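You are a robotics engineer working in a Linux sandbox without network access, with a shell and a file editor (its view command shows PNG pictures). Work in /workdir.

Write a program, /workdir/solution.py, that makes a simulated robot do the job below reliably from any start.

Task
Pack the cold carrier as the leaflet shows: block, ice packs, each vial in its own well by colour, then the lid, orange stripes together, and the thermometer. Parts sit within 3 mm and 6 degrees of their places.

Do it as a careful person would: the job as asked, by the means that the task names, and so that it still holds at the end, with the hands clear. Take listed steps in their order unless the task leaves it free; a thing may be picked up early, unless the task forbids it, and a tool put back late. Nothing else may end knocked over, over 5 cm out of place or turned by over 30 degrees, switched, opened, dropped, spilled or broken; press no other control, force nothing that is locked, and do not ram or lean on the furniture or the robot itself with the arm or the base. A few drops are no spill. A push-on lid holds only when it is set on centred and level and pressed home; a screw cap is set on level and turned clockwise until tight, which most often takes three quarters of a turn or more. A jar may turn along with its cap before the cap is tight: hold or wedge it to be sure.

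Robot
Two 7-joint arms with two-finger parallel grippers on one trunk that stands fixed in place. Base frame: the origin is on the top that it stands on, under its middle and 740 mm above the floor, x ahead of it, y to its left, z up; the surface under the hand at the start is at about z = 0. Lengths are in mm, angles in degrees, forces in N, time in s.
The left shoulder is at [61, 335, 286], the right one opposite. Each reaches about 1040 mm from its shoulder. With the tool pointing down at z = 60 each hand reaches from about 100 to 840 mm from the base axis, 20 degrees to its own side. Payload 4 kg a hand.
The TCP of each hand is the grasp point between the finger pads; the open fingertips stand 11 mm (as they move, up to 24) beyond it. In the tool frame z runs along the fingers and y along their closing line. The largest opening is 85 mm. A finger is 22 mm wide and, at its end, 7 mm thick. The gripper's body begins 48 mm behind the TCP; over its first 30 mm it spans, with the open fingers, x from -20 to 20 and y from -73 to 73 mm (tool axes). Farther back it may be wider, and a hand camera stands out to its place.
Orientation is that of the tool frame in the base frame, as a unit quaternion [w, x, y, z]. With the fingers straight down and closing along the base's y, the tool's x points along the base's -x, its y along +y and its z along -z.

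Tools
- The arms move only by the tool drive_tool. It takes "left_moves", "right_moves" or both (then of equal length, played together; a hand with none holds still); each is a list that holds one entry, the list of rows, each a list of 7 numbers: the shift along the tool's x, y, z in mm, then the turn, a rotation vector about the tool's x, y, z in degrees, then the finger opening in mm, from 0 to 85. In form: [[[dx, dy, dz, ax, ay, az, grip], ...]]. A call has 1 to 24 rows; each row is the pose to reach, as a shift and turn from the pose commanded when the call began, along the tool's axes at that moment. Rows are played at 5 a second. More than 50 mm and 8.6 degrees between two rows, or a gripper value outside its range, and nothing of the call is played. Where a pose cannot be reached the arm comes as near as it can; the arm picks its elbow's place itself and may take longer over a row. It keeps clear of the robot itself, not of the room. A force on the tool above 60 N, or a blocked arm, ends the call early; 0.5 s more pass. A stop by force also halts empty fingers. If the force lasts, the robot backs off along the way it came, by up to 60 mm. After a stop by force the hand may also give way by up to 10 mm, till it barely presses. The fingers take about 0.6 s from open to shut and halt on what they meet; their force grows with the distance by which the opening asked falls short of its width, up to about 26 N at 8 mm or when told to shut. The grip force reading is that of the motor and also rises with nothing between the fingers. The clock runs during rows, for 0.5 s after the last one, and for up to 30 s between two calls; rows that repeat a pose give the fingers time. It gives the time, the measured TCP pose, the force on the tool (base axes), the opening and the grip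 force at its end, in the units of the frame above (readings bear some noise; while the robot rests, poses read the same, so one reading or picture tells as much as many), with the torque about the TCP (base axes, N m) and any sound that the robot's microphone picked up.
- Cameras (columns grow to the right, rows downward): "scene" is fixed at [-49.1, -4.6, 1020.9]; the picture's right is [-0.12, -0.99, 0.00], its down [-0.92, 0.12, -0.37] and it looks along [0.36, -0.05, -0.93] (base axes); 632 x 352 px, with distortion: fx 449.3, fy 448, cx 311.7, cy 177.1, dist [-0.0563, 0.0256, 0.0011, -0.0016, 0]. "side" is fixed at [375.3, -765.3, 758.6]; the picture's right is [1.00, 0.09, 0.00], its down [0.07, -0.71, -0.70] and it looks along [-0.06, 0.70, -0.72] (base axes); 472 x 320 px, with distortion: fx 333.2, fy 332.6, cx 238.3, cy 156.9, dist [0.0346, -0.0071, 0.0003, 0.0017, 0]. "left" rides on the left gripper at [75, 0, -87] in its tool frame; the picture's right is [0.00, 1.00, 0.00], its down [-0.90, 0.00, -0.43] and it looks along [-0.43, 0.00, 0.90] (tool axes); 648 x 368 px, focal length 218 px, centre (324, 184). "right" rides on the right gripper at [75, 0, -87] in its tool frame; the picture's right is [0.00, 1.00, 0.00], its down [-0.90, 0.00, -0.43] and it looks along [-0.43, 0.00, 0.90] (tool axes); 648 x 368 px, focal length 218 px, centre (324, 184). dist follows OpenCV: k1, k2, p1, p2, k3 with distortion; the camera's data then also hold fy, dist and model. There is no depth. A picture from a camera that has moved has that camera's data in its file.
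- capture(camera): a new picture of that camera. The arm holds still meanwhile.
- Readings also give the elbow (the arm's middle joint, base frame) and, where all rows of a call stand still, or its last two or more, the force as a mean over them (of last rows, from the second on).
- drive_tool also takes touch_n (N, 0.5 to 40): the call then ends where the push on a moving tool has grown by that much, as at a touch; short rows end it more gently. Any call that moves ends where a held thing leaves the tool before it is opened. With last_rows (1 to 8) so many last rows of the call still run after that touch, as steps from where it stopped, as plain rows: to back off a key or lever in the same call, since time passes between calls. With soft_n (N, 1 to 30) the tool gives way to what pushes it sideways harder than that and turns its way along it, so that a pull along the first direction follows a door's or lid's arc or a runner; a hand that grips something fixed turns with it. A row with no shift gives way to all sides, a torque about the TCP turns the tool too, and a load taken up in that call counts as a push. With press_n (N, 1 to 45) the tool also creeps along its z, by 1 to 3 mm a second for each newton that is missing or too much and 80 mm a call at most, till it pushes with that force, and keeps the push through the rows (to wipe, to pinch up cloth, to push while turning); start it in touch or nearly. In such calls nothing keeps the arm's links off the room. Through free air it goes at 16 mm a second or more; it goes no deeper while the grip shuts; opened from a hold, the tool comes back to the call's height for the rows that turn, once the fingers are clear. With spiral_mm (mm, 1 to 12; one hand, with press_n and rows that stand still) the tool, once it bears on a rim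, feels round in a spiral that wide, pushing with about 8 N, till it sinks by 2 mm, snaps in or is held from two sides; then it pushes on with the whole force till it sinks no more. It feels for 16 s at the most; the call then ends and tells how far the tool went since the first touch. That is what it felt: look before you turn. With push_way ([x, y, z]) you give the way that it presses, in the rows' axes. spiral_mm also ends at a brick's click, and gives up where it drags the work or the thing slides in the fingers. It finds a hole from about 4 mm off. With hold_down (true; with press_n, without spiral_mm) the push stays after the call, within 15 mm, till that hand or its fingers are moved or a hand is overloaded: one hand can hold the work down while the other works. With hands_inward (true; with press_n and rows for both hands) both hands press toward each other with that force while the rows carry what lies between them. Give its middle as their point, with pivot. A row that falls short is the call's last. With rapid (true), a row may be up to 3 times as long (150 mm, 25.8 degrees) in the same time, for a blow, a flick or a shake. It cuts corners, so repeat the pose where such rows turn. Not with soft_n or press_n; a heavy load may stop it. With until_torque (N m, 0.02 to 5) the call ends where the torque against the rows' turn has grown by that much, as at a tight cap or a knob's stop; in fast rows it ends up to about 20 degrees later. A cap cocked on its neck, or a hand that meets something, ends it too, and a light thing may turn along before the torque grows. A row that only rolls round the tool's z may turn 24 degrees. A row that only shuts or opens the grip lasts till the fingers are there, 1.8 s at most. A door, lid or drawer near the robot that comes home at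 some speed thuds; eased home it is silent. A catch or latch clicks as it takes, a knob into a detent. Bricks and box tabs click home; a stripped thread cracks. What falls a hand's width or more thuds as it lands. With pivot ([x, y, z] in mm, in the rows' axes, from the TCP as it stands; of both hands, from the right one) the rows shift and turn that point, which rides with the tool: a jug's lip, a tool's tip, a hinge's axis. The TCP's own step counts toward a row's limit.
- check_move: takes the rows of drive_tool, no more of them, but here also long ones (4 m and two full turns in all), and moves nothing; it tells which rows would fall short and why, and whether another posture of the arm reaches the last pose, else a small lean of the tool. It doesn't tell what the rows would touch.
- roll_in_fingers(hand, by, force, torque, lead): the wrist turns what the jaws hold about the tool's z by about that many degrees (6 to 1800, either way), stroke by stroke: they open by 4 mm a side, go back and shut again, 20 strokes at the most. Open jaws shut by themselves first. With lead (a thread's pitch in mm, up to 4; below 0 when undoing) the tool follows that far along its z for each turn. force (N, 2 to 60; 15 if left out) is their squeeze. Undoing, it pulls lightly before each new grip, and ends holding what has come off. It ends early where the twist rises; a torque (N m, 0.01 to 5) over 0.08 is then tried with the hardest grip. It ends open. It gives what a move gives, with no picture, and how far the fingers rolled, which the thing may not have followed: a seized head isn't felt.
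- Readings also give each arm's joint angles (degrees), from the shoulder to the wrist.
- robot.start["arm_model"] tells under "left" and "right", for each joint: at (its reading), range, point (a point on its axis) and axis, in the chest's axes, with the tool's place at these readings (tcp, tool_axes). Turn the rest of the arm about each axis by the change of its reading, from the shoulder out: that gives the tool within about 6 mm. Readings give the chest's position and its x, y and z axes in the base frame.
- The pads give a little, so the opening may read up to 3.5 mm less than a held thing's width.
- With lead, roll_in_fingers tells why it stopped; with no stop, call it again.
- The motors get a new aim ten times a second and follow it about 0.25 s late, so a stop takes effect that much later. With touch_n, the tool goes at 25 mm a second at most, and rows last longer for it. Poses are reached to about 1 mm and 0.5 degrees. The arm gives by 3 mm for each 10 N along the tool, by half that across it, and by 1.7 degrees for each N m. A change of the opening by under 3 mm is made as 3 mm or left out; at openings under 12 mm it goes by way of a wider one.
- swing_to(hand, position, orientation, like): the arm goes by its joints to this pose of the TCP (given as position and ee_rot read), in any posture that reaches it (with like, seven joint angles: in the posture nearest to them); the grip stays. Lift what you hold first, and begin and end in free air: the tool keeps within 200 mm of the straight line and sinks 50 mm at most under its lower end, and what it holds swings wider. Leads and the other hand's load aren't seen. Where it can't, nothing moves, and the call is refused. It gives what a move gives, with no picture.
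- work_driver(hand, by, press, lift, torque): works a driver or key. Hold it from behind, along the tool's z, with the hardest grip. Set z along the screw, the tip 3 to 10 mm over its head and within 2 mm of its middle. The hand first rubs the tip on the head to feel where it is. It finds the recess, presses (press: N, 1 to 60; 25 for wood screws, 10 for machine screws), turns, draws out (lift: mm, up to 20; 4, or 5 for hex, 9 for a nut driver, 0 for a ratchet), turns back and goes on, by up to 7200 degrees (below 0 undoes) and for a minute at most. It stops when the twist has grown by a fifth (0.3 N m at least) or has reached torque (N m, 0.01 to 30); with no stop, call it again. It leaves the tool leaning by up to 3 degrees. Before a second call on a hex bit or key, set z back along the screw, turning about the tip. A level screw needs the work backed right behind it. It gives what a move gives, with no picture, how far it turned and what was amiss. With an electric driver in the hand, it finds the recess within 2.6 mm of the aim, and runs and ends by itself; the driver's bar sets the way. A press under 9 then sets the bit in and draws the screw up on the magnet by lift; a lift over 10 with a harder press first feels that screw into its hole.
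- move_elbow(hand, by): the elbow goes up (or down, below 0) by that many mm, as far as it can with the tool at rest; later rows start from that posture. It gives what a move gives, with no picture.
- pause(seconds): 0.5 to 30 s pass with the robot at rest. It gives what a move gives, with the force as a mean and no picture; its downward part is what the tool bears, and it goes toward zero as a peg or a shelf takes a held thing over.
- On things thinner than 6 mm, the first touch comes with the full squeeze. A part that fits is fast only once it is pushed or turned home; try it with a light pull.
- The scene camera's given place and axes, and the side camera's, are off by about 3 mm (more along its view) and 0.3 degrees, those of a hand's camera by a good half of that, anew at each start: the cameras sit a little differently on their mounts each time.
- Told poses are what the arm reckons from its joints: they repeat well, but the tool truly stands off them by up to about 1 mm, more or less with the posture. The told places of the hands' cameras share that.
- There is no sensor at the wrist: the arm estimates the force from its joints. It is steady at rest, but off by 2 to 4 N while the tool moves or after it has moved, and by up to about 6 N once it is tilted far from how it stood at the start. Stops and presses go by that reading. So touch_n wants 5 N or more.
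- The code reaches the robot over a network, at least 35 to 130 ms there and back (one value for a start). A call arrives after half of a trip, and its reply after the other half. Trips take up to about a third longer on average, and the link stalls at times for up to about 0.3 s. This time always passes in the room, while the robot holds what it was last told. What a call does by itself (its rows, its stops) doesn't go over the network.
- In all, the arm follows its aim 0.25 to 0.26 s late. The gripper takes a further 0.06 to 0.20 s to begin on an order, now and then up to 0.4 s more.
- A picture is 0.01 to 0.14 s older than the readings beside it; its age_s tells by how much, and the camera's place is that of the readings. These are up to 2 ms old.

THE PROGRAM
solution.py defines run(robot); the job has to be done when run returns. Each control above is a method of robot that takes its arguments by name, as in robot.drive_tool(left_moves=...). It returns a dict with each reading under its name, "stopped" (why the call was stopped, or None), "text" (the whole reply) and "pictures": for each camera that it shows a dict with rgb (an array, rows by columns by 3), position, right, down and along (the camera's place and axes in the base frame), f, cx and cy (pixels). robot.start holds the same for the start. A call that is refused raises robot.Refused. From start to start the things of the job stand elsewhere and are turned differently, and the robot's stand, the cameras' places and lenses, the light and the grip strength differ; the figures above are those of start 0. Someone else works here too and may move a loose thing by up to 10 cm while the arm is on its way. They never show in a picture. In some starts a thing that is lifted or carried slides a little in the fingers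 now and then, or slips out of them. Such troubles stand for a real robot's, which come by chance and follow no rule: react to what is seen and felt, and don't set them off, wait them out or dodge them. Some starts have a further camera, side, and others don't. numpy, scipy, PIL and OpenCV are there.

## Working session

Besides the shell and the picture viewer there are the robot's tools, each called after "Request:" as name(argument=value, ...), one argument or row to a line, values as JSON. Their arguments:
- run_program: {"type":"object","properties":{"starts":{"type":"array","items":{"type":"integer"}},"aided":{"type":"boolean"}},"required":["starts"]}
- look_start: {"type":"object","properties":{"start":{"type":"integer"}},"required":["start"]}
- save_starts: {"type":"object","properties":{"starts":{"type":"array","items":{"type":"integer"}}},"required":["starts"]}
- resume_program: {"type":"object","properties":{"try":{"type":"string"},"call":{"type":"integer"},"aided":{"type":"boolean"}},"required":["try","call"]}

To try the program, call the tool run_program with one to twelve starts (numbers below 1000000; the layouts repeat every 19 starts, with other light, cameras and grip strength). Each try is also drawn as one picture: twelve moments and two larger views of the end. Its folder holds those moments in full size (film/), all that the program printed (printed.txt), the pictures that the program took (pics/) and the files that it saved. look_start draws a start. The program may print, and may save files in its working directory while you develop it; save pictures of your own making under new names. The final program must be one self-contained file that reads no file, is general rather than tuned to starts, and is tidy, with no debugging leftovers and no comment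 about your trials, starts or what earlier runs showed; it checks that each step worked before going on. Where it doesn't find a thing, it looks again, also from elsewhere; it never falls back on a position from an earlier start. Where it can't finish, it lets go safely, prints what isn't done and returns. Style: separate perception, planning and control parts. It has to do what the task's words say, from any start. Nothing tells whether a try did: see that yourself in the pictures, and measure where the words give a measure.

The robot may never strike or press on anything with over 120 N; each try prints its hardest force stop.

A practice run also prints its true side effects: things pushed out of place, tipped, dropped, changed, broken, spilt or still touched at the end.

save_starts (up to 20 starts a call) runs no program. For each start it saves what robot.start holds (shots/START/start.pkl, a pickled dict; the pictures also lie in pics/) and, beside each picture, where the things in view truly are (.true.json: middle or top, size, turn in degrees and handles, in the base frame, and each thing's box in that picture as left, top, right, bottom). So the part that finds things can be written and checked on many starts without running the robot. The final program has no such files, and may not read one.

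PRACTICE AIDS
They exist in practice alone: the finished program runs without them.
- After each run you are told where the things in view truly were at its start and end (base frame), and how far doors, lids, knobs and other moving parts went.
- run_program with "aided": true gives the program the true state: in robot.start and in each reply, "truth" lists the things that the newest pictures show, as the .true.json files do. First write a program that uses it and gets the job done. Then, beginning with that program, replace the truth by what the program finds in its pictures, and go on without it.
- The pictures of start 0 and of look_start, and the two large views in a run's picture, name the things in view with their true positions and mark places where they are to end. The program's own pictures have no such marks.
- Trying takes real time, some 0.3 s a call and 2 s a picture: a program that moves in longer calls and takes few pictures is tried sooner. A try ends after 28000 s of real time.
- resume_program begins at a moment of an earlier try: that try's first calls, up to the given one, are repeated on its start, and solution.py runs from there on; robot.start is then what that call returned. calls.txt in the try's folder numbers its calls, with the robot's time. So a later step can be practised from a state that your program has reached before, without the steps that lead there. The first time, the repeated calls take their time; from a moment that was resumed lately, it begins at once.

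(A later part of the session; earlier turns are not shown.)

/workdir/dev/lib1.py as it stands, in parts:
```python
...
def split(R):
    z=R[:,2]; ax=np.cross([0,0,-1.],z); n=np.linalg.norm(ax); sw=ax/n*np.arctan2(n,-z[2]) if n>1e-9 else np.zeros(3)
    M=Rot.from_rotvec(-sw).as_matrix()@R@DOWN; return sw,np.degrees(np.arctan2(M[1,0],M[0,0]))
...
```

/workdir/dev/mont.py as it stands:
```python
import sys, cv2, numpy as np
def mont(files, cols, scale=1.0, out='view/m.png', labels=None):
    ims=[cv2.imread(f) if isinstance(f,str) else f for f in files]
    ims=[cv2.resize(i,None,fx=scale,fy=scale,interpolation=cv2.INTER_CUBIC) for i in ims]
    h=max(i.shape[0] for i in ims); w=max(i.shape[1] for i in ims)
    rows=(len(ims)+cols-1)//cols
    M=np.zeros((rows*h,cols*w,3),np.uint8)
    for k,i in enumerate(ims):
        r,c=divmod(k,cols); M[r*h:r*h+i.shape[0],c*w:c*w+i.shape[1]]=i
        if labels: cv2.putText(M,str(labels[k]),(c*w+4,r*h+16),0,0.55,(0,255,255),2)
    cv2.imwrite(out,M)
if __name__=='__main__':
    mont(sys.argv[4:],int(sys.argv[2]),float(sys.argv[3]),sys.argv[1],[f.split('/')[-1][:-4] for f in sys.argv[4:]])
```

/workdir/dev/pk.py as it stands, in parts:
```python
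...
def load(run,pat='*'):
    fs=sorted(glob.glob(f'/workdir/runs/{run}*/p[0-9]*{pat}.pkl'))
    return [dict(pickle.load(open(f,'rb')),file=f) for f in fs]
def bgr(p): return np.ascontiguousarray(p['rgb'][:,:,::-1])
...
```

```bash
cd /workdir; sed 's/stopped in row \([0-9]*\) ([a-z]* hand): /STOP\1 /; s/the force on the tool changed by as much as was asked; the/touch/' runs/007_start0/printed.txt | head -52 | cut -c1-190; python3 -c "
import sys; sys.path.insert(0,'dev')
from pk import *
P=load('007')
I=(1,2,4,6,7,8,10,17,19,20,22,23)
mont([bgr(P[i]) for i in I],3,1,'view/a.png',[P[i]['file'].split('/')[-1] for i in I])
"
```

```text
go l [400. 330. 300.] err [-0.2  0.3  0.1] [-0.1  0.   0. ]  F [1.5, -3.2, -1.4] w 85.1 0.1 t 2.0 
go r [ 457.7 -204.2   69.3] err [-0.2  0.   0.3] [0. 0. 0.]  F [1.0, -0.8, 2.0] w 76.4 0.1 t 7.5 
go r [ 457.7 -204.2   69.3] err [-0.3 -0.2  0.2] [0.  0.2 0. ]  F [-0.3, -1.8, 2.1] w 54.0 25.5 t 9.5 
go r [ 457.7 -204.2  189.3] err [-0.2  0.  -0.4] [0.  0.2 0. ]  F [-0.6, -2.2, -5.4] w 54.0 26.1 t 11.6 
go r [407.9 -63.  113.3] err [-0.5  0.4 -0.2] [-0.2 -0.  -0. ]  F [0.3, -2.6, -3.5] w 54.0 25.8 t 15.9 
go r [407.9 -63.   60. ] err [-0.4  0.1 17.6] [-0.2 -0.1 -0. ] STOP12 touch F [-1.5, 0.0, -1.6] w 54.0 26.4 t 18.9 
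   seat TCP z 77.6
go r [407.5 -62.9  77.6] err [-0.1  0.   0. ] [-0.2 -0.  -0. ]  F [-0.9, -0.9, 2.8] w 61.6 0.1 t 20.5 
    [('cold carrier base', [408.0, -63.0, 26.0], 1.0, 0), ('cold block', [408.0, -63.0, 45.0], 1.0, 0)]
go r [ 400. -300.  250.] err [ 0.6 -0.2 -0.1] [0.1 0.2 0.3]  F [0.0, -0.8, 0.7] w 85.1 0.0 t 26.6 
go l [307.  158.   80.3] err [-0.4  0.2 -0.2] [ 0.2  0.3 -0.2]  F [2.1, -1.1, 0.2] w 39.5 0.2 t 34.7 
go l [307.  158.   80.3] err [-0.4  0.2 -0.2] [ 0.2  0.2 -0.2]  F [2.1, -1.3, 0.4] w 18.1 25.8 t 36.7 
go l [307.  158.  200.3] err [-0.6 -0.3  0.9] [ 0.2  0.3 -0.2]  F [0.4, -2.2, -2.9] w 18.1 26.2 t 38.7 
go l [339.9 -63.9 136. ] err [-0.6 -0.3  0.4] [-0.2 -0.  -0.1]  F [0.8, -0.9, -0.2] w 18.1 26.1 t 43.3 
go l [339.9 -63.9  70. ] err [-0.1  0.2 22.4] [ 0.1 -0.1  0.1] STOP14 touch  F [-0.3, -0.5, 0.6] w 18.1 25.8 t 46.7 
   seat TCP z 92.4
go l [339.8 -63.7  92.4] err [0. 0. 0.] [ 0.1 -0.1  0.1]  F [0.0, -0.7, -0.1] w 26.0 0.1 t 48.3 
    [('ice pack', [340.0, -64.0, 49.0], -179.0, 0)]
go l [307.  258.   80.3] err [-0.6 -0.7  0.3] [-0.1  0.  -0.1]  F [0.4, -1.3, 1.0] w 40.5 0.0 t 57.8 
go l [307.  258.   80.3] err [-0.6 -0.7  0.4] [-0.1 -0.1 -0.1]  F [0.5, -1.4, 1.2] w 18.1 25.4 t 59.8 
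go l [307.  258.  200.3] err [  0.   -0.4 -17.7] [-0.1 -0.3 -0.1] STOP5 the held thing left the tool; the commanded pose is now the  F [-0.3, -1.5, -2.8] w 0.0 19.2 t 61.3 
go l [475.9 -62.1 136. ] err [-0.5 -0.2  0.9] [ 0.  -0.2 -0.2]  F [1.0, -1.8, -0.4] w 0.0 19.3 t 65.6 
go l [475.9 -62.1  70. ] err [-0.1 -0.7  1.4] [ 0.1 -0.1 -0.2]  F [-0.4, -1.7, -1.6] w 0.0 19.1 t 69.7 
   seat TCP z 71.4
go l [475.9 -62.1  70. ] err [ 1.2 -0.5  0.3] [ 0.  -0.2 -0.1]  F [2.1, -2.8, -3.5] w 27.2 0.1 t 71.4 
    []
go l [400. 330. 300.] err [-0.9  0.   0.3] [-0.3 -0.3  0.1]  F [1.4, -2.5, -0.4] w 85.1 0.1 t 78.4 
go r [ 337.  -446.    61.3] err [ 1.  -0.9  0.1] [0.  0.5 0.5]  F [-1.0, -1.3, 0.9] w 34.8 0.0 t 83.8 
go r [ 337.  -446.    61.3] err [ 1.  -0.9  0.1] [0.  0.5 0.5]  F [-1.0, -1.3, 0.9] w 13.1 25.9 t 85.8 
go r [ 337.  -446.   191.3] err [ 1.4 -0.7  0.3] [0.  0.5 0.5]  F [-0.1, -1.6, 1.4] w 13.1 25.7 t 88.0 
go r [373.7 -49.4 133. ] err [-0.2 -0.5  0.3] [-0.   0.3  0.4]  F [-0.3, -1.0, 2.8] w 13.1 26.4 t 93.3 
go r [373.7 -49.4  70. ] err [-0.3  0.3 31.5] [ 0.  -0.1  0.5] STOP11 touch F [0.6, -2.0, 3.2] w 13.1 25.8 t 96.1 
   seat TCP z 101.5
go r [373.4 -49.1 101.5] err [-1.  -0.9 -0.1] [-0.   0.5  0.5]  F [1.2, -0.7, 1.9] w 20.7 0.1 t 97.6 
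    [('frozen vial', [373.0, -49.0, 65.0], 4.0, 0)]
go r [ 362.  -233.    65.3] err [-0.6 -0.6  0.1] [0.  0.3 0.5]  F [0.3, -1.9, 2.0] w 34.8 0.1 t 105.8 
go r [ 362.  -233.    65.3] err [ 0.4 -0.6  0.3] [0.  0.3 0.5]  F [-0.1, -2.2, 1.9] w 13.1 26.0 t 107.8 
go r [ 362.  -233.   195.3] err [ 0.3 -0.7  0.1] [0.  0.3 0.5]  F [-1.9, -0.4, 1.8] w 13.1 26.1 t 110.0 
go r [408.1 -77.  133. ] err [-0.9 -0.4 -0.6] [-0.1  0.2  0.2]  F [-0.9, -2.2, -0.7] w 13.1 26.1 t 113.0 
go r [408.1 -77.   70. ] err [-0.4 -0.3 31.5] [-0.1  0.2  0.2] STOP10 touch F [-0.7, -0.5, 2.3] w 13.1 26.3 t 115.5 
   seat TCP z 101.5
go r [407.7 -77.3 101.5] err [0. 0. 0.] [-0.1  0.2  0.2]  F [-0.9, -0.9, 1.5] w 20.7 0.1 t 117.1 
    [('frozen vial', [407.0, -77.0, 65.0], -90.0, 0)]
go r [ 362.  -308.    65.3] err [0.6 0.2 0.3] [-0.1  0.3  0.1]  F [-0.6, -2.2, 1.4] w 34.8 0.1 t 125.5 
go r [ 362.  -308.    65.3] err [0.6 0.1 0.4] [-0.1  0.3  0.1]  F [-0.8, -2.2, 1.8] w 13.1 26.1 t 127.4 
go r [ 362.  -308.   195.3] err [1.5 0.2 0.1] [-0.1  0.3  0.1]  F [0.6, -0.6, 0.7] w 13.1 25.7 t 129.7 
go r [442.1 -76.6 133. ] err [-0.1  0.6 -0.7] [-0.   0.1  0.4]  F [-0.4, -1.8, 1.5] w 13.1 25.5 t 133.0 
go r [442.1 -76.6  70. ] err [-0.4 -0.  31.6] [-0.   0.1  0.3] STOP10 touch F [-0.8, -2.0, 2.0] w 13.1 25.3 t 135.7 
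   seat TCP z 101.6
go r [441.7 -76.6 101.6] err [0. 0. 0.] [-0.   0.1  0.3]  F [-0.6, -1.9, 1.4] w 20.7 0.1 t 137.2 
    [('frozen vial', [441.0, -76.0, 65.0], -89.0, 0)]
go r [ 400. -300.  250.] err [1.5 0.  0.4] [-0.1  0.2  0.2]  F [-0.3, -1.3, 0.9] w 85.1 0.0 t 143.2 
```

View /workdir/view/a.png

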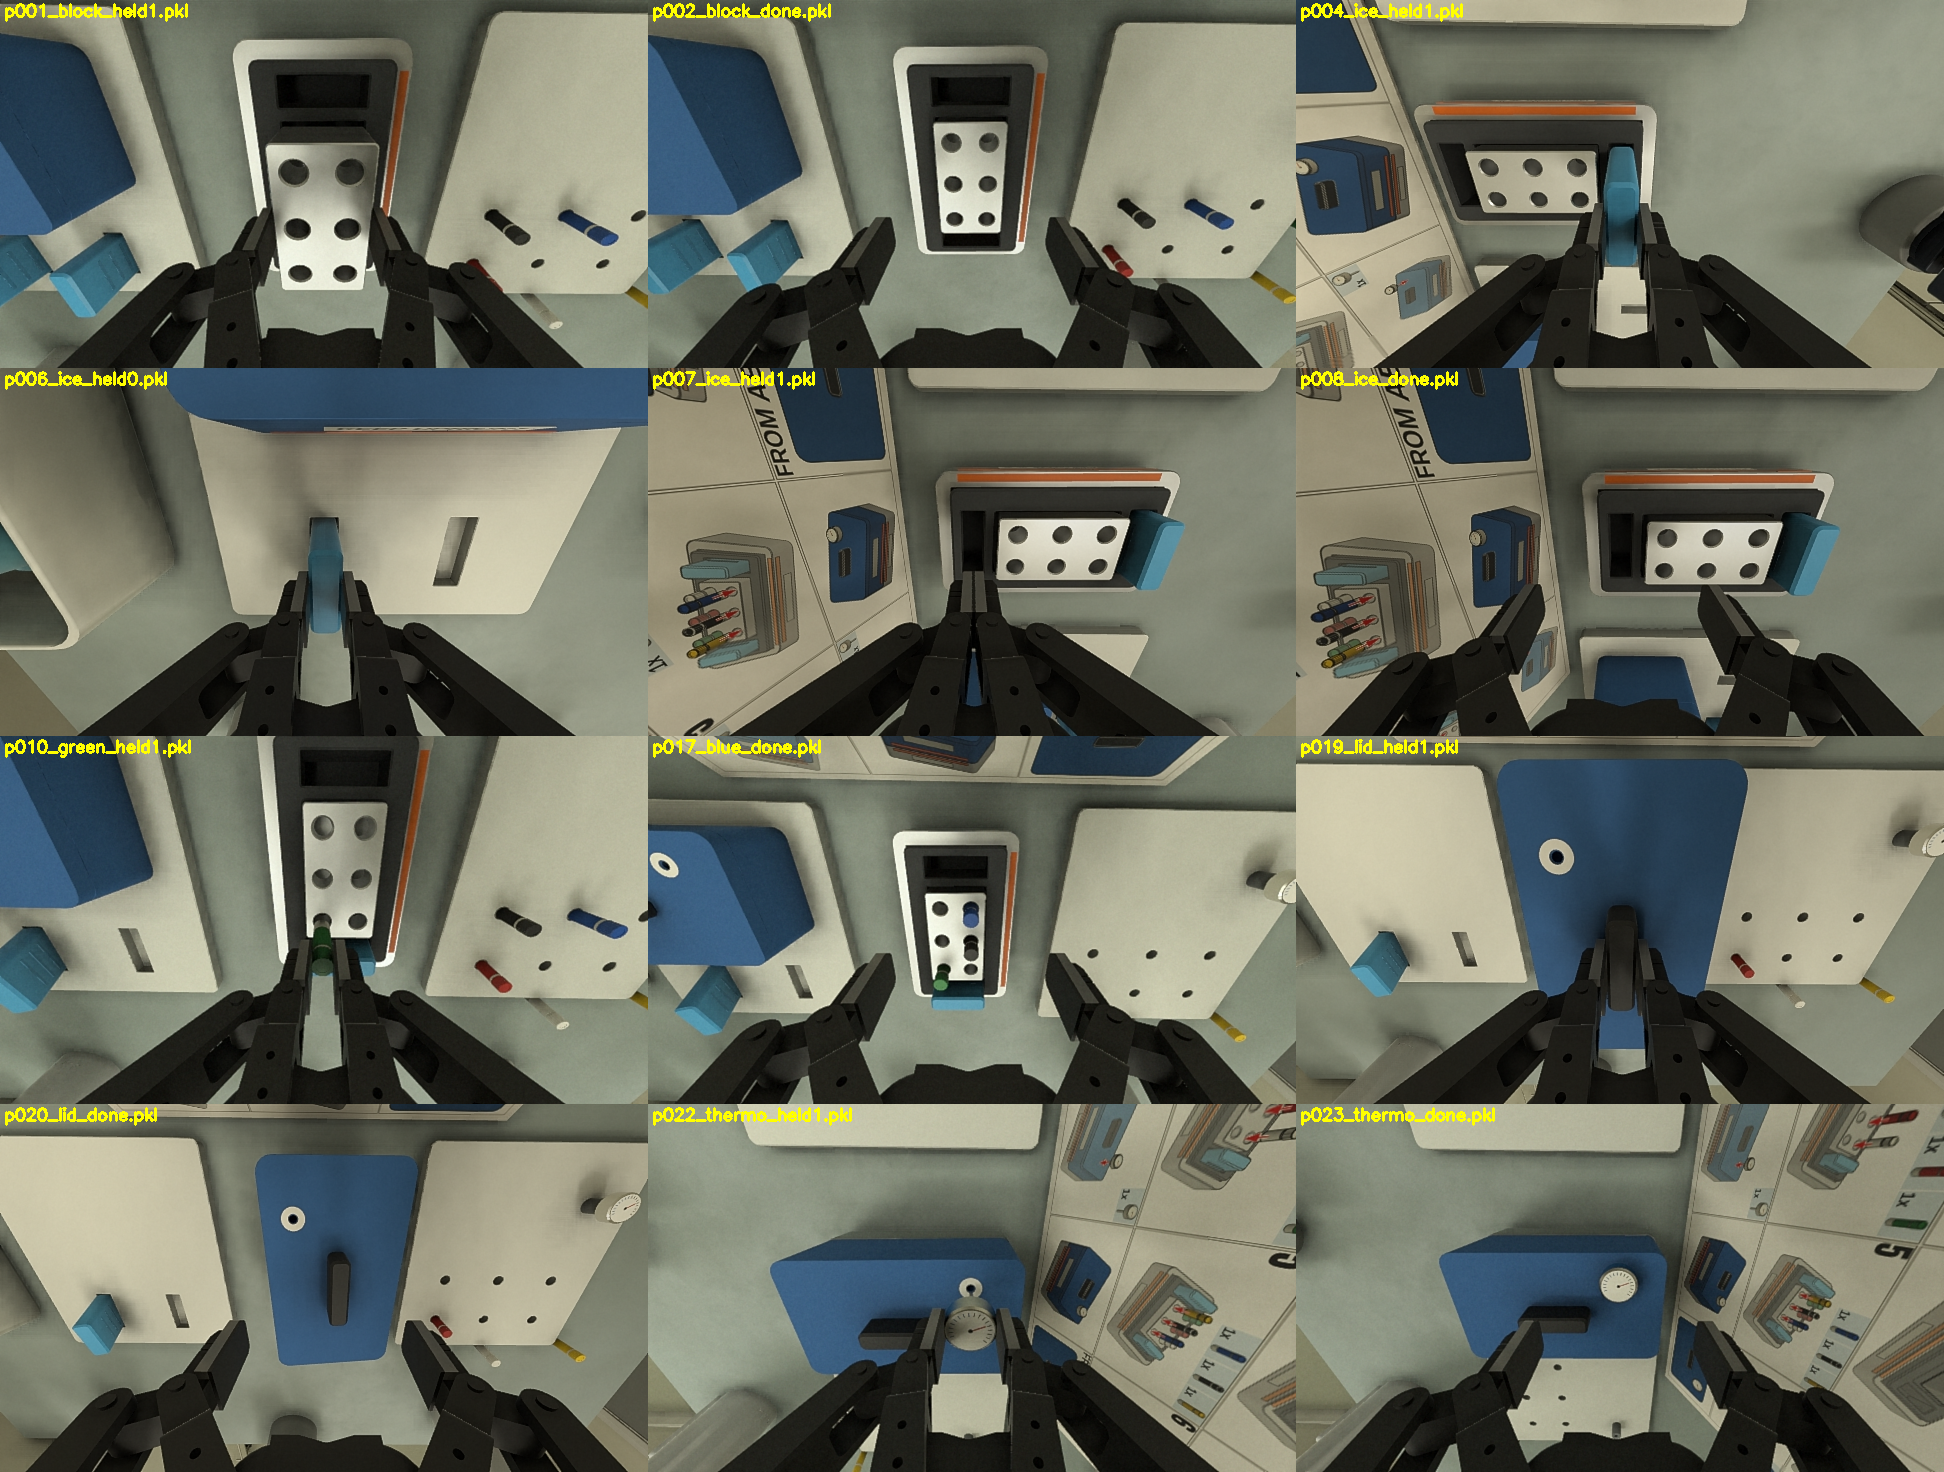

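```bash
cd /workdir; ls; ls dev runs; cat dev/lib1.py
```

```text
dev
pics
runs
shots
solution.py
start0
view
dev:
ba.py
ba1.py
fcal.py
fcal2.py
fcal3.py
fing.py
lib0.py
lib1.py
mont.py
pk.py
tr.py

runs:
002_start12
003_start0
006_start0
007_start0
import numpy as np, cv2, pickle, time
from scipy.spatial.transform import Rotation as Rot
def q2R(q): return Rot.from_quat([q[1],q[2],q[3],q[0]]).as_matrix()
def Rz(a): return Rot.from_euler('z',a,degrees=True).as_matrix()
def Ry(a): return Rot.from_euler('y',a,degrees=True).as_matrix()
def Rx(a): return Rot.from_euler('x',a,degrees=True).as_matrix()
DOWN=np.diag([-1.,1,-1])
CAM=np.array([75.,0,-87]); CAL=np.array([-0.43,0,0.903])
SH={'left':np.array([61,335.]),'right':np.array([61,-335.])}
def ext(w): return np.sqrt(57.15**2-(w/2-5.8)**2)-32.8
def split(R):
    z=R[:,2]; ax=np.cross([0,0,-1.],z); n=np.linalg.norm(ax); sw=ax/n*np.arctan2(n,-z[2]) if n>1e-9 else np.zeros(3)
    M=Rot.from_rotvec(-sw).as_matrix()@R@DOWN; return sw,np.degrees(np.arctan2(M[1,0],M[0,0]))
def az(h,p): d=np.array(p[:2])-SH[h]; return np.degrees(np.arctan2(d[1],d[0]))
class B:
    def __init__(s,robot):
        s.r=robot; s.last=robot.start; s.grip={h:85 for h in SH}; s.n=0; s.aim={h:s.pose(h) for h in SH}; s.truth=robot.start.get('truth')
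    def pose(s,h): return np.array(s.last[h+'_position'],float), q2R(s.last[h+'_ee_rot'])
    def go(s,h,p,R=None,g=None,step=45,hold=0,quiet=False,**kw):
        p=np.array(p,float); p0,R0=s.aim[h]
        if R is None: R=R0
        if g is not None: s.grip[h]=g
        s0,y0=split(R0); s1,y1=split(R)
        j7=s.last[h+'_joint angles'][6]; r0=180+(j7 if h=='right' else -j7)
        r0=r0+(y0-az(h,p0)-r0+180)%360-180
        turn=(y1-az(h,p))%360-r0+az(h,p)-az(h,p0)
        if abs((turn+180)%360-180)<25 and np.linalg.norm(p-p0)<120: turn=(turn+180)%360-180
        n=int(max(1,np.ceil(np.linalg.norm(p-p0)/step),np.ceil((abs(turn)+np.degrees(np.linalg.norm(s1-s0)))/8)))
        path=[(p0+(p-p0)*t,Rot.from_rotvec(s0+(s1-s0)*t).as_matrix()@Rz(y0+turn*t)@DOWN) for t in np.arange(1,n+1)/n]; path+=[path[-1]]*hold
        while path:
            m=20 if abs(turn)>100 else 24
            part,path=path[:m],path[m:]; a,A=s.aim[h]
            rows=[[*map(float,A.T@(q-a)),*map(float,np.degrees(Rot.from_matrix(A.T@Q).as_rotvec())),s.grip[h]] for q,Q in part]
            s.last=s.r.drive_tool(**{h+'_moves':[rows]},**kw); s.aim[h]=part[-1]
            if s.last['stopped']: s.aim[h]=(s.pose(h)[0],s.aim[h][1]); break
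        p1,R1=s.pose(h)
        if not quiet: print('go',h[0],np.round(p,1),'err',(p1-p).round(1),np.degrees(Rot.from_matrix(R1@R.T).as_rotvec()).round(1),(s.last['stopped'] or '')[:90],'F',s.last[h+'_ft_force'],'w',s.last[h+'_gripper_width'],s.last[h+'_grasp_force'],'t',s.last['time_s'],[l for l in s.last['text'].split('\n') if 'sound' in l or 'heard' in l or 'fell short' in l] or '')
        return s.last
    def cap(s,c,name=None):
        r=s.r.capture(camera=c); s.truth=r.get('truth')
        pic=dict(r['pictures'][c]); pic['truth']=r.get('truth'); pic['read']={k:v for k,v in s.last.items() if k not in('pictures','truth','text')}; pic['hand']=c
        pickle.dump(pic,open('p%03d_%s.pkl'%(s.n,name or c),'wb')); s.n+=1
        return pic
```

```bash
cd /workdir; cat dev/pk.py dev/tr.py dev/mont.py dev/fcal.py dev/fcal3.py; cat solution.py | sed -n '/^def run/,$p'
```

```text
import pickle,glob,cv2,numpy as np,sys
sys.path.insert(0,'/workdir/dev')
from mont import mont
def load(run,pat='*'):
    fs=sorted(glob.glob(f'/workdir/runs/{run}*/p[0-9]*{pat}.pkl'))
    return [dict(pickle.load(open(f,'rb')),file=f) for f in fs]
def bgr(p): return np.ascontiguousarray(p['rgb'][:,:,::-1])
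def rect(p,o,u,v,W,H,s):
    """picture of the plane o + a u + b v, a in +-W/2, b in +-H/2, s px per mm"""
    a,b=np.meshgrid((np.arange(int(W*s))+.5)/s-W/2,H/2-(np.arange(int(H*s))+.5)/s)
    P=np.array(o)+a[...,None]*np.array(u)+b[...,None]*np.array(v)-p['position']
    z=P@p['along']; x=P@p['right']/z*p['f']+p['cx']; y=P@p['down']/z*p['f']+p['cy']
    return cv2.remap(bgr(p),x.astype('f4')-.5,y.astype('f4')-.5,cv2.INTER_CUBIC)
def top(p,c,yaw,z,W,H,s,gain=1.0,grid=10,gamma=1.0):
    a=np.radians(yaw); u=np.array([np.cos(a),np.sin(a),0]); v=np.array([-np.sin(a),np.cos(a),0])
    im=rect(p,[c[0],c[1],z],u,v,W,H,s)
    im=np.clip((im/255.)**gamma*255*gain,0,255).astype('u1')
    if grid:
        for x in range(-int(W/2)//grid*grid,int(W/2)+1,grid):
            X=int((x+W/2)*s); cv2.line(im,(X,0),(X,8),(0,0,255),1)
            if x%(2*grid)==0: cv2.putText(im,str(x),(X-10,22),0,.4,(0,255,255),1)
            for y in range(-int(H/2)//grid*grid,int(H/2)+1,grid):
                cv2.circle(im,(X,int((H/2-y)*s)),1,(0,255,0),-1)
        for y in range(-int(H/2)//grid*grid,int(H/2)+1,grid):
            Y=int((H/2-y)*s); cv2.line(im,(0,Y),(8,Y),(0,0,255),1)
            if y%(2*grid)==0: cv2.putText(im,str(y),(10,Y+4),0,.4,(0,255,255),1)
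    return im
import json,glob,sys,pickle
def truth(s):
    seen={}
    for f in sorted(glob.glob(f'/workdir/shots/{s}/pics/*.true.json')):
        for t in json.load(open(f))['things']:
            seen[(t['name'],tuple(t['centre']) if 'centre' in t else None)]=t
    return list(seen.values())
if __name__=='__main__':
  for s in sys.argv[1:]:
    d=pickle.load(open(f'/workdir/shots/{s}/start.pkl','rb'))
    print('==',s,d['left_position'],d['right_position'],d['chest position'],list(d['pictures']), d['pictures']['scene']['position'], d['pictures']['left']['f'])
    for t in sorted(truth(s),key=lambda t:t['name']):
        if 'shirt' in t['name']: print('  ',t['name'],t['centre'],t.get('top_z')); continue
        print('  ',t['name'],t.get('centre'),t.get('size'),t.get('yaw'),t.get('tilt'),t.get('foot_top_z'),{k:v for k,v in t.items() if k not in('name','centre','size','yaw','tilt','foot_top_z','box')} or '')
import sys, cv2, numpy as np
def mont(files, cols, scale=1.0, out='view/m.png', labels=None):
    ims=[cv2.imread(f) if isinstance(f,str) else f for f in files]
    ims=[cv2.resize(i,None,fx=scale,fy=scale,interpolation=cv2.INTER_CUBIC) for i in ims]
    h=max(i.shape[0] for i in ims); w=max(i.shape[1] for i in ims)
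    rows=(len(ims)+cols-1)//cols
    M=np.zeros((rows*h,cols*w,3),np.uint8)
    for k,i in enumerate(ims):
        r,c=divmod(k,cols); M[r*h:r*h+i.shape[0],c*w:c*w+i.shape[1]]=i
        if labels: cv2.putText(M,str(labels[k]),(c*w+4,r*h+16),0,0.55,(0,255,255),2)
    cv2.imwrite(out,M)
if __name__=='__main__':
    mont(sys.argv[4:],int(sys.argv[2]),float(sys.argv[3]),sys.argv[1],[f.split('/')[-1][:-4] for f in sys.argv[4:]])
import sys; sys.path.insert(0,'/workdir/dev')
from fing import *
from scipy.optimize import least_squares
from scipy.ndimage import map_coordinates, gaussian_filter1d
al=np.array([-0.4304,0,0.9027]); al/=np.linalg.norm(al); ri=np.array([0,1.,0]); dn=np.cross(al,ri); AX=np.array([ri,dn,al]); C0=np.array([75.1,0,-87.1])
from scipy.spatial.transform import Rotation as Rot
def pr(P,e):
    Q=(P-C0-e[:3])@AX.T@Rot.from_rotvec(np.radians(e[3:6])).as_matrix(); return Q[:,:2]/Q[:,2:]*218.3+[323.5,183.5]
def seg(a,b,n,f0=.12,f1=.88):
    a=np.array(a,float);b=np.array(b,float); t=np.linspace(f0,f1,n)[:,None]; return a+(b-a)*t, np.tile((b-a)/np.linalg.norm(b-a),(n,1))
def model(d):
    hx,yi,yo,zt,zr,hx2=d; P=[];T=[];S=[];I=[]
    for s in(1,-1):
        L=[(seg([hx,s*yi,zt],[-hx2,s*yi,zt],10,.2,.85),1),(seg([-hx2,s*yi,zt],[-hx2,s*yi,zr],16),1),(seg([hx,s*yi,zt],[hx,s*yi,zr],16),-1),(seg([hx,s*yo,zt],[hx,s*yo,zr],10,.4,.9),1),(seg([hx,s*yi,zr],[hx,s*yo,zr],4,.3,.7),-1),(seg([hx,s*yo,zt],[hx,s*yi,zt],4,.3,.7),1)]
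        for k,((p,t),pol) in enumerate(L): P.append(p);T.append(t);S+= [pol*s]*len(p); I+=[k]*len(p)
    return np.vstack(P),np.vstack(T),np.array(S),np.array(I)
def meas(g,uv,n,reach):
    s=np.arange(-reach-1,reach+1.01,.25); t=np.c_[n[:,1],-n[:,0]]
    pro=0
    for a in(-1,0,1):
        q=uv[:,None]+s[None,:,None]*n[:,None]+a*t[:,None]; pro=pro+map_coordinates(g,[q[...,1],q[...,0]],order=1)/3
    d=gaussian_filter1d(pro,2.4,axis=1,order=1,mode='nearest')*4
    k=np.argmax(d[:,4:-4],1)+4; i=np.arange(len(k)); a,b,c=d[i,k-1],d[i,k],d[i,k+1]
    off=s[k]+.25*np.clip(.5*(a-c)/np.minimum(a-2*b+c,-1e-9),-1,1)
    return off,b,(pro[i,np.minimum(k+10,len(s)-1)]-pro[i,np.maximum(k-10,0)])
def one(p,d,gam,sig=(1.2,.1)):
    g=(p['rgb'].astype(float)/255)**gam@[.3,.59,.11]; e=np.zeros(7); P,T,S,I=model(d)
    for reach in(7,4,2.5,2):
        uv=pr(P,e); t=pr(P+T*.1,e)-uv; t/=np.linalg.norm(t,axis=1)[:,None]; n=np.c_[-t[:,1],t[:,0]]*S[:,None]
        off,st,_=meas(g,uv,n,reach); q=uv+off[:,None]*n; w=np.clip(st/np.percentile(st,60),0,1)**.5*(st>0.1*np.percentile(st,60))
        w=np.nan_to_num(w)
        f=lambda e:np.r_[w*(((q-pr(P,e))*n).sum(1)-e[6])/.15,e[:3]/sig[0],e[3:6]/sig[1],e[6]/.3]
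        e=least_squares(f,e,loss='soft_l1').x
    return e,q,n,w,((q-pr(P,e))*n).sum(1)-e[6],I
if __name__=='__main__':
  for gam in(1,2.2):
    d=np.array([10.8,43,49.5,8.7,-27.5,10.8])
    for it in range(4):
        R=[one(p,d,gam) for p in pics]; E=np.array([r[0] for r in R]); m=np.r_[E.mean(0)[:6],0]
        f=lambda d:np.concatenate([w*(((q-pr(model(d)[0],e-m))*n).sum(1)-e[6]) for e,q,n,w,_,_ in R])/.15
        d=least_squares(f,d,loss='soft_l1').x
        res=np.array([r[4] for r in R]); I=R[0][5]
        print(gam,d.round(2),E.mean(0).round(2),E.std(0).round(2),[round(float(np.median(res[:,I==k])),2) for k in range(6)],[round(float(np.median(abs(res[:,I==k]))),2) for k in range(6)])
    print(E[:2].round(2)); print(np.corrcoef(E[:,:3].T,mounts[:,:3].T)[:3,3:].round(2))
import fcal
from fcal import *
def model(d):
    zt,yb,yc,yd,zr=d; P=[];T=[];S=[];I=[]
    for s in(1,-1):
        L=[(seg([7,s*yb,zt],[-7,s*yb,zt],10,0,1),1),(seg([-11,s*yb,4],[-11,s*yb,-23],14,0,1),1),(seg([11,s*yc,4],[11,s*yc,-23],14,0,1),-1),(seg([11,s*yd,-8],[11,s*yd,-23],8,0,1),1),(seg([11,s*46,zr],[11,s*48.5,zr],4,0,1),-1)]
        for k,((p,t),pol) in enumerate(L): P.append(p);T.append(t);S+= [pol*s]*len(p); I+=[k]*len(p)
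    return np.vstack(P),np.vstack(T),np.array(S),np.array(I)
fcal.model=model
if __name__=='__main__':
    d=np.array([11,42.6,44,49.5,-27.5])
    for it in range(4):
        R=[one(p,d,1) for p in pics]; E=np.array([r[0] for r in R]); m=E.mean(0)
        f=lambda d:np.concatenate([w*(((q-pr(model(d)[0],e-m))*n).sum(1)-(e-m)[6]) for e,q,n,w,_,_ in R])/.15
        d=least_squares(f,d,loss='soft_l1').x
        res=np.array([r[4] for r in R]); I=R[0][5]
        print(d.round(2),E.mean(0).round(2),E.std(0).round(2),[round(float(np.median(res[:,I==k])),2) for k in range(5)],[round(float(np.median(abs(res[:,I==k]))),2) for k in range(5)])
    P=load('006')
    for sl in (P[:14],P[20:26]):
        E=np.array([one(p,d,1)[0] for p in sl]); print(np.median(E,0).round(2),E.std(0).round(2))
def run(robot):
    b=B(robot); base=np.array([407.9,-63,0]); by=0.73
    def at(x,y,z): return base+Rz(by)@[x,y,z]
    def pick(h,xy,ztip,yaw,w,name,lift=120):
        R=Rz(yaw)@DOWN
        b.go(h,[*xy,190],R,g=min(85,w+22),quiet=True); b.go(h,[*xy,ztip+ext(w)],R,step=15,hold=1); b.go(h,[*xy,ztip+ext(w)],R,g=0,hold=4)
        b.cap(h,name+'_held0'); b.go(h,[*xy,ztip+ext(w)+lift],R,step=25,hold=2)
    def put(h,p,yaw,w,name,z0,z1):
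        R=Rz(yaw)@DOWN
        b.go(h,[*p[:2],b.aim[h][0][2]],R,quiet=True); b.go(h,[*p[:2],z0],R,step=20,hold=1); b.cap(h,name+'_held1')
        r=b.go(h,[*p[:2],z1],R,step=4,touch_n=8); print('   seat TCP z',r[h+'_position'][2])
        b.go(h,b.aim[h][0],R,g=min(85,w+8),hold=3); b.go(h,[*p[:2],b.aim[h][0][2]+60],R,step=20,quiet=True); b.go(h,b.aim[h][0],R,g=85,hold=2,quiet=True); b.cap(h,name+'_done')
        print('   ',[(t['name'],t['centre'],t['yaw'],t['tilt']) for t in b.truth if 'centre' in t and 'yaw' in t and np.hypot(*(np.array(t['centre'][:2])-p[:2]))<12])
        b.go(h,[*p[:2],200],R,quiet=True)
    b.go('left',[400,330,300],DOWN)
    pick('right',(457.7,-204.2),58-9,87+180,54,'block'); put('right',at(0,0,0),by+180,54,'block',52+33+20.3+8,60)
    b.go('right',[400,-300,250],Rz(180)@DOWN)
    pick('left',(307,158),70-14,180,18,'ice'); put('left',at(-68,0,0),by+90,18,'ice',52+52+24+8,70)
    pick('left',(307,258),70-14,180,18,'ice'); put('left',at(68,0,0),by+90,18,'ice',52+52+24+8,70)
    b.go('left',[400,330,300],Rz(180)@DOWN)
    pick('right',(337,-446),50-13,180,13,'green',130); put('right',at(-34,14,0),by+180,13,'green',64+37+24+8,70)
    pick('right',(362,-233),54-13,180,13,'black',130); put('right',at(0,-14,0),by+180,13,'black',64+37+24+8,70)
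    pick('right',(362,-308),54-13,180,13,'blue',130); put('right',at(34,-14,0),by+180,13,'blue',64+37+24+8,70)
    b.go('right',[400,-300,250],Rz(180)@DOWN)
    pick('left',(447,208),110-18,90,14,'lid',110); put('left',at(0,0,0),by+180,14,'lid',85+76+24+8,120)
    b.go('left',[400,330,300],Rz(180)@DOWN)
    pick('right',(462,-383),52-11,180,32,'thermo',140); put('right',at(56,34,0),by+270,32,'thermo',112+37+23+8,125)
    b.cap('scene')
```

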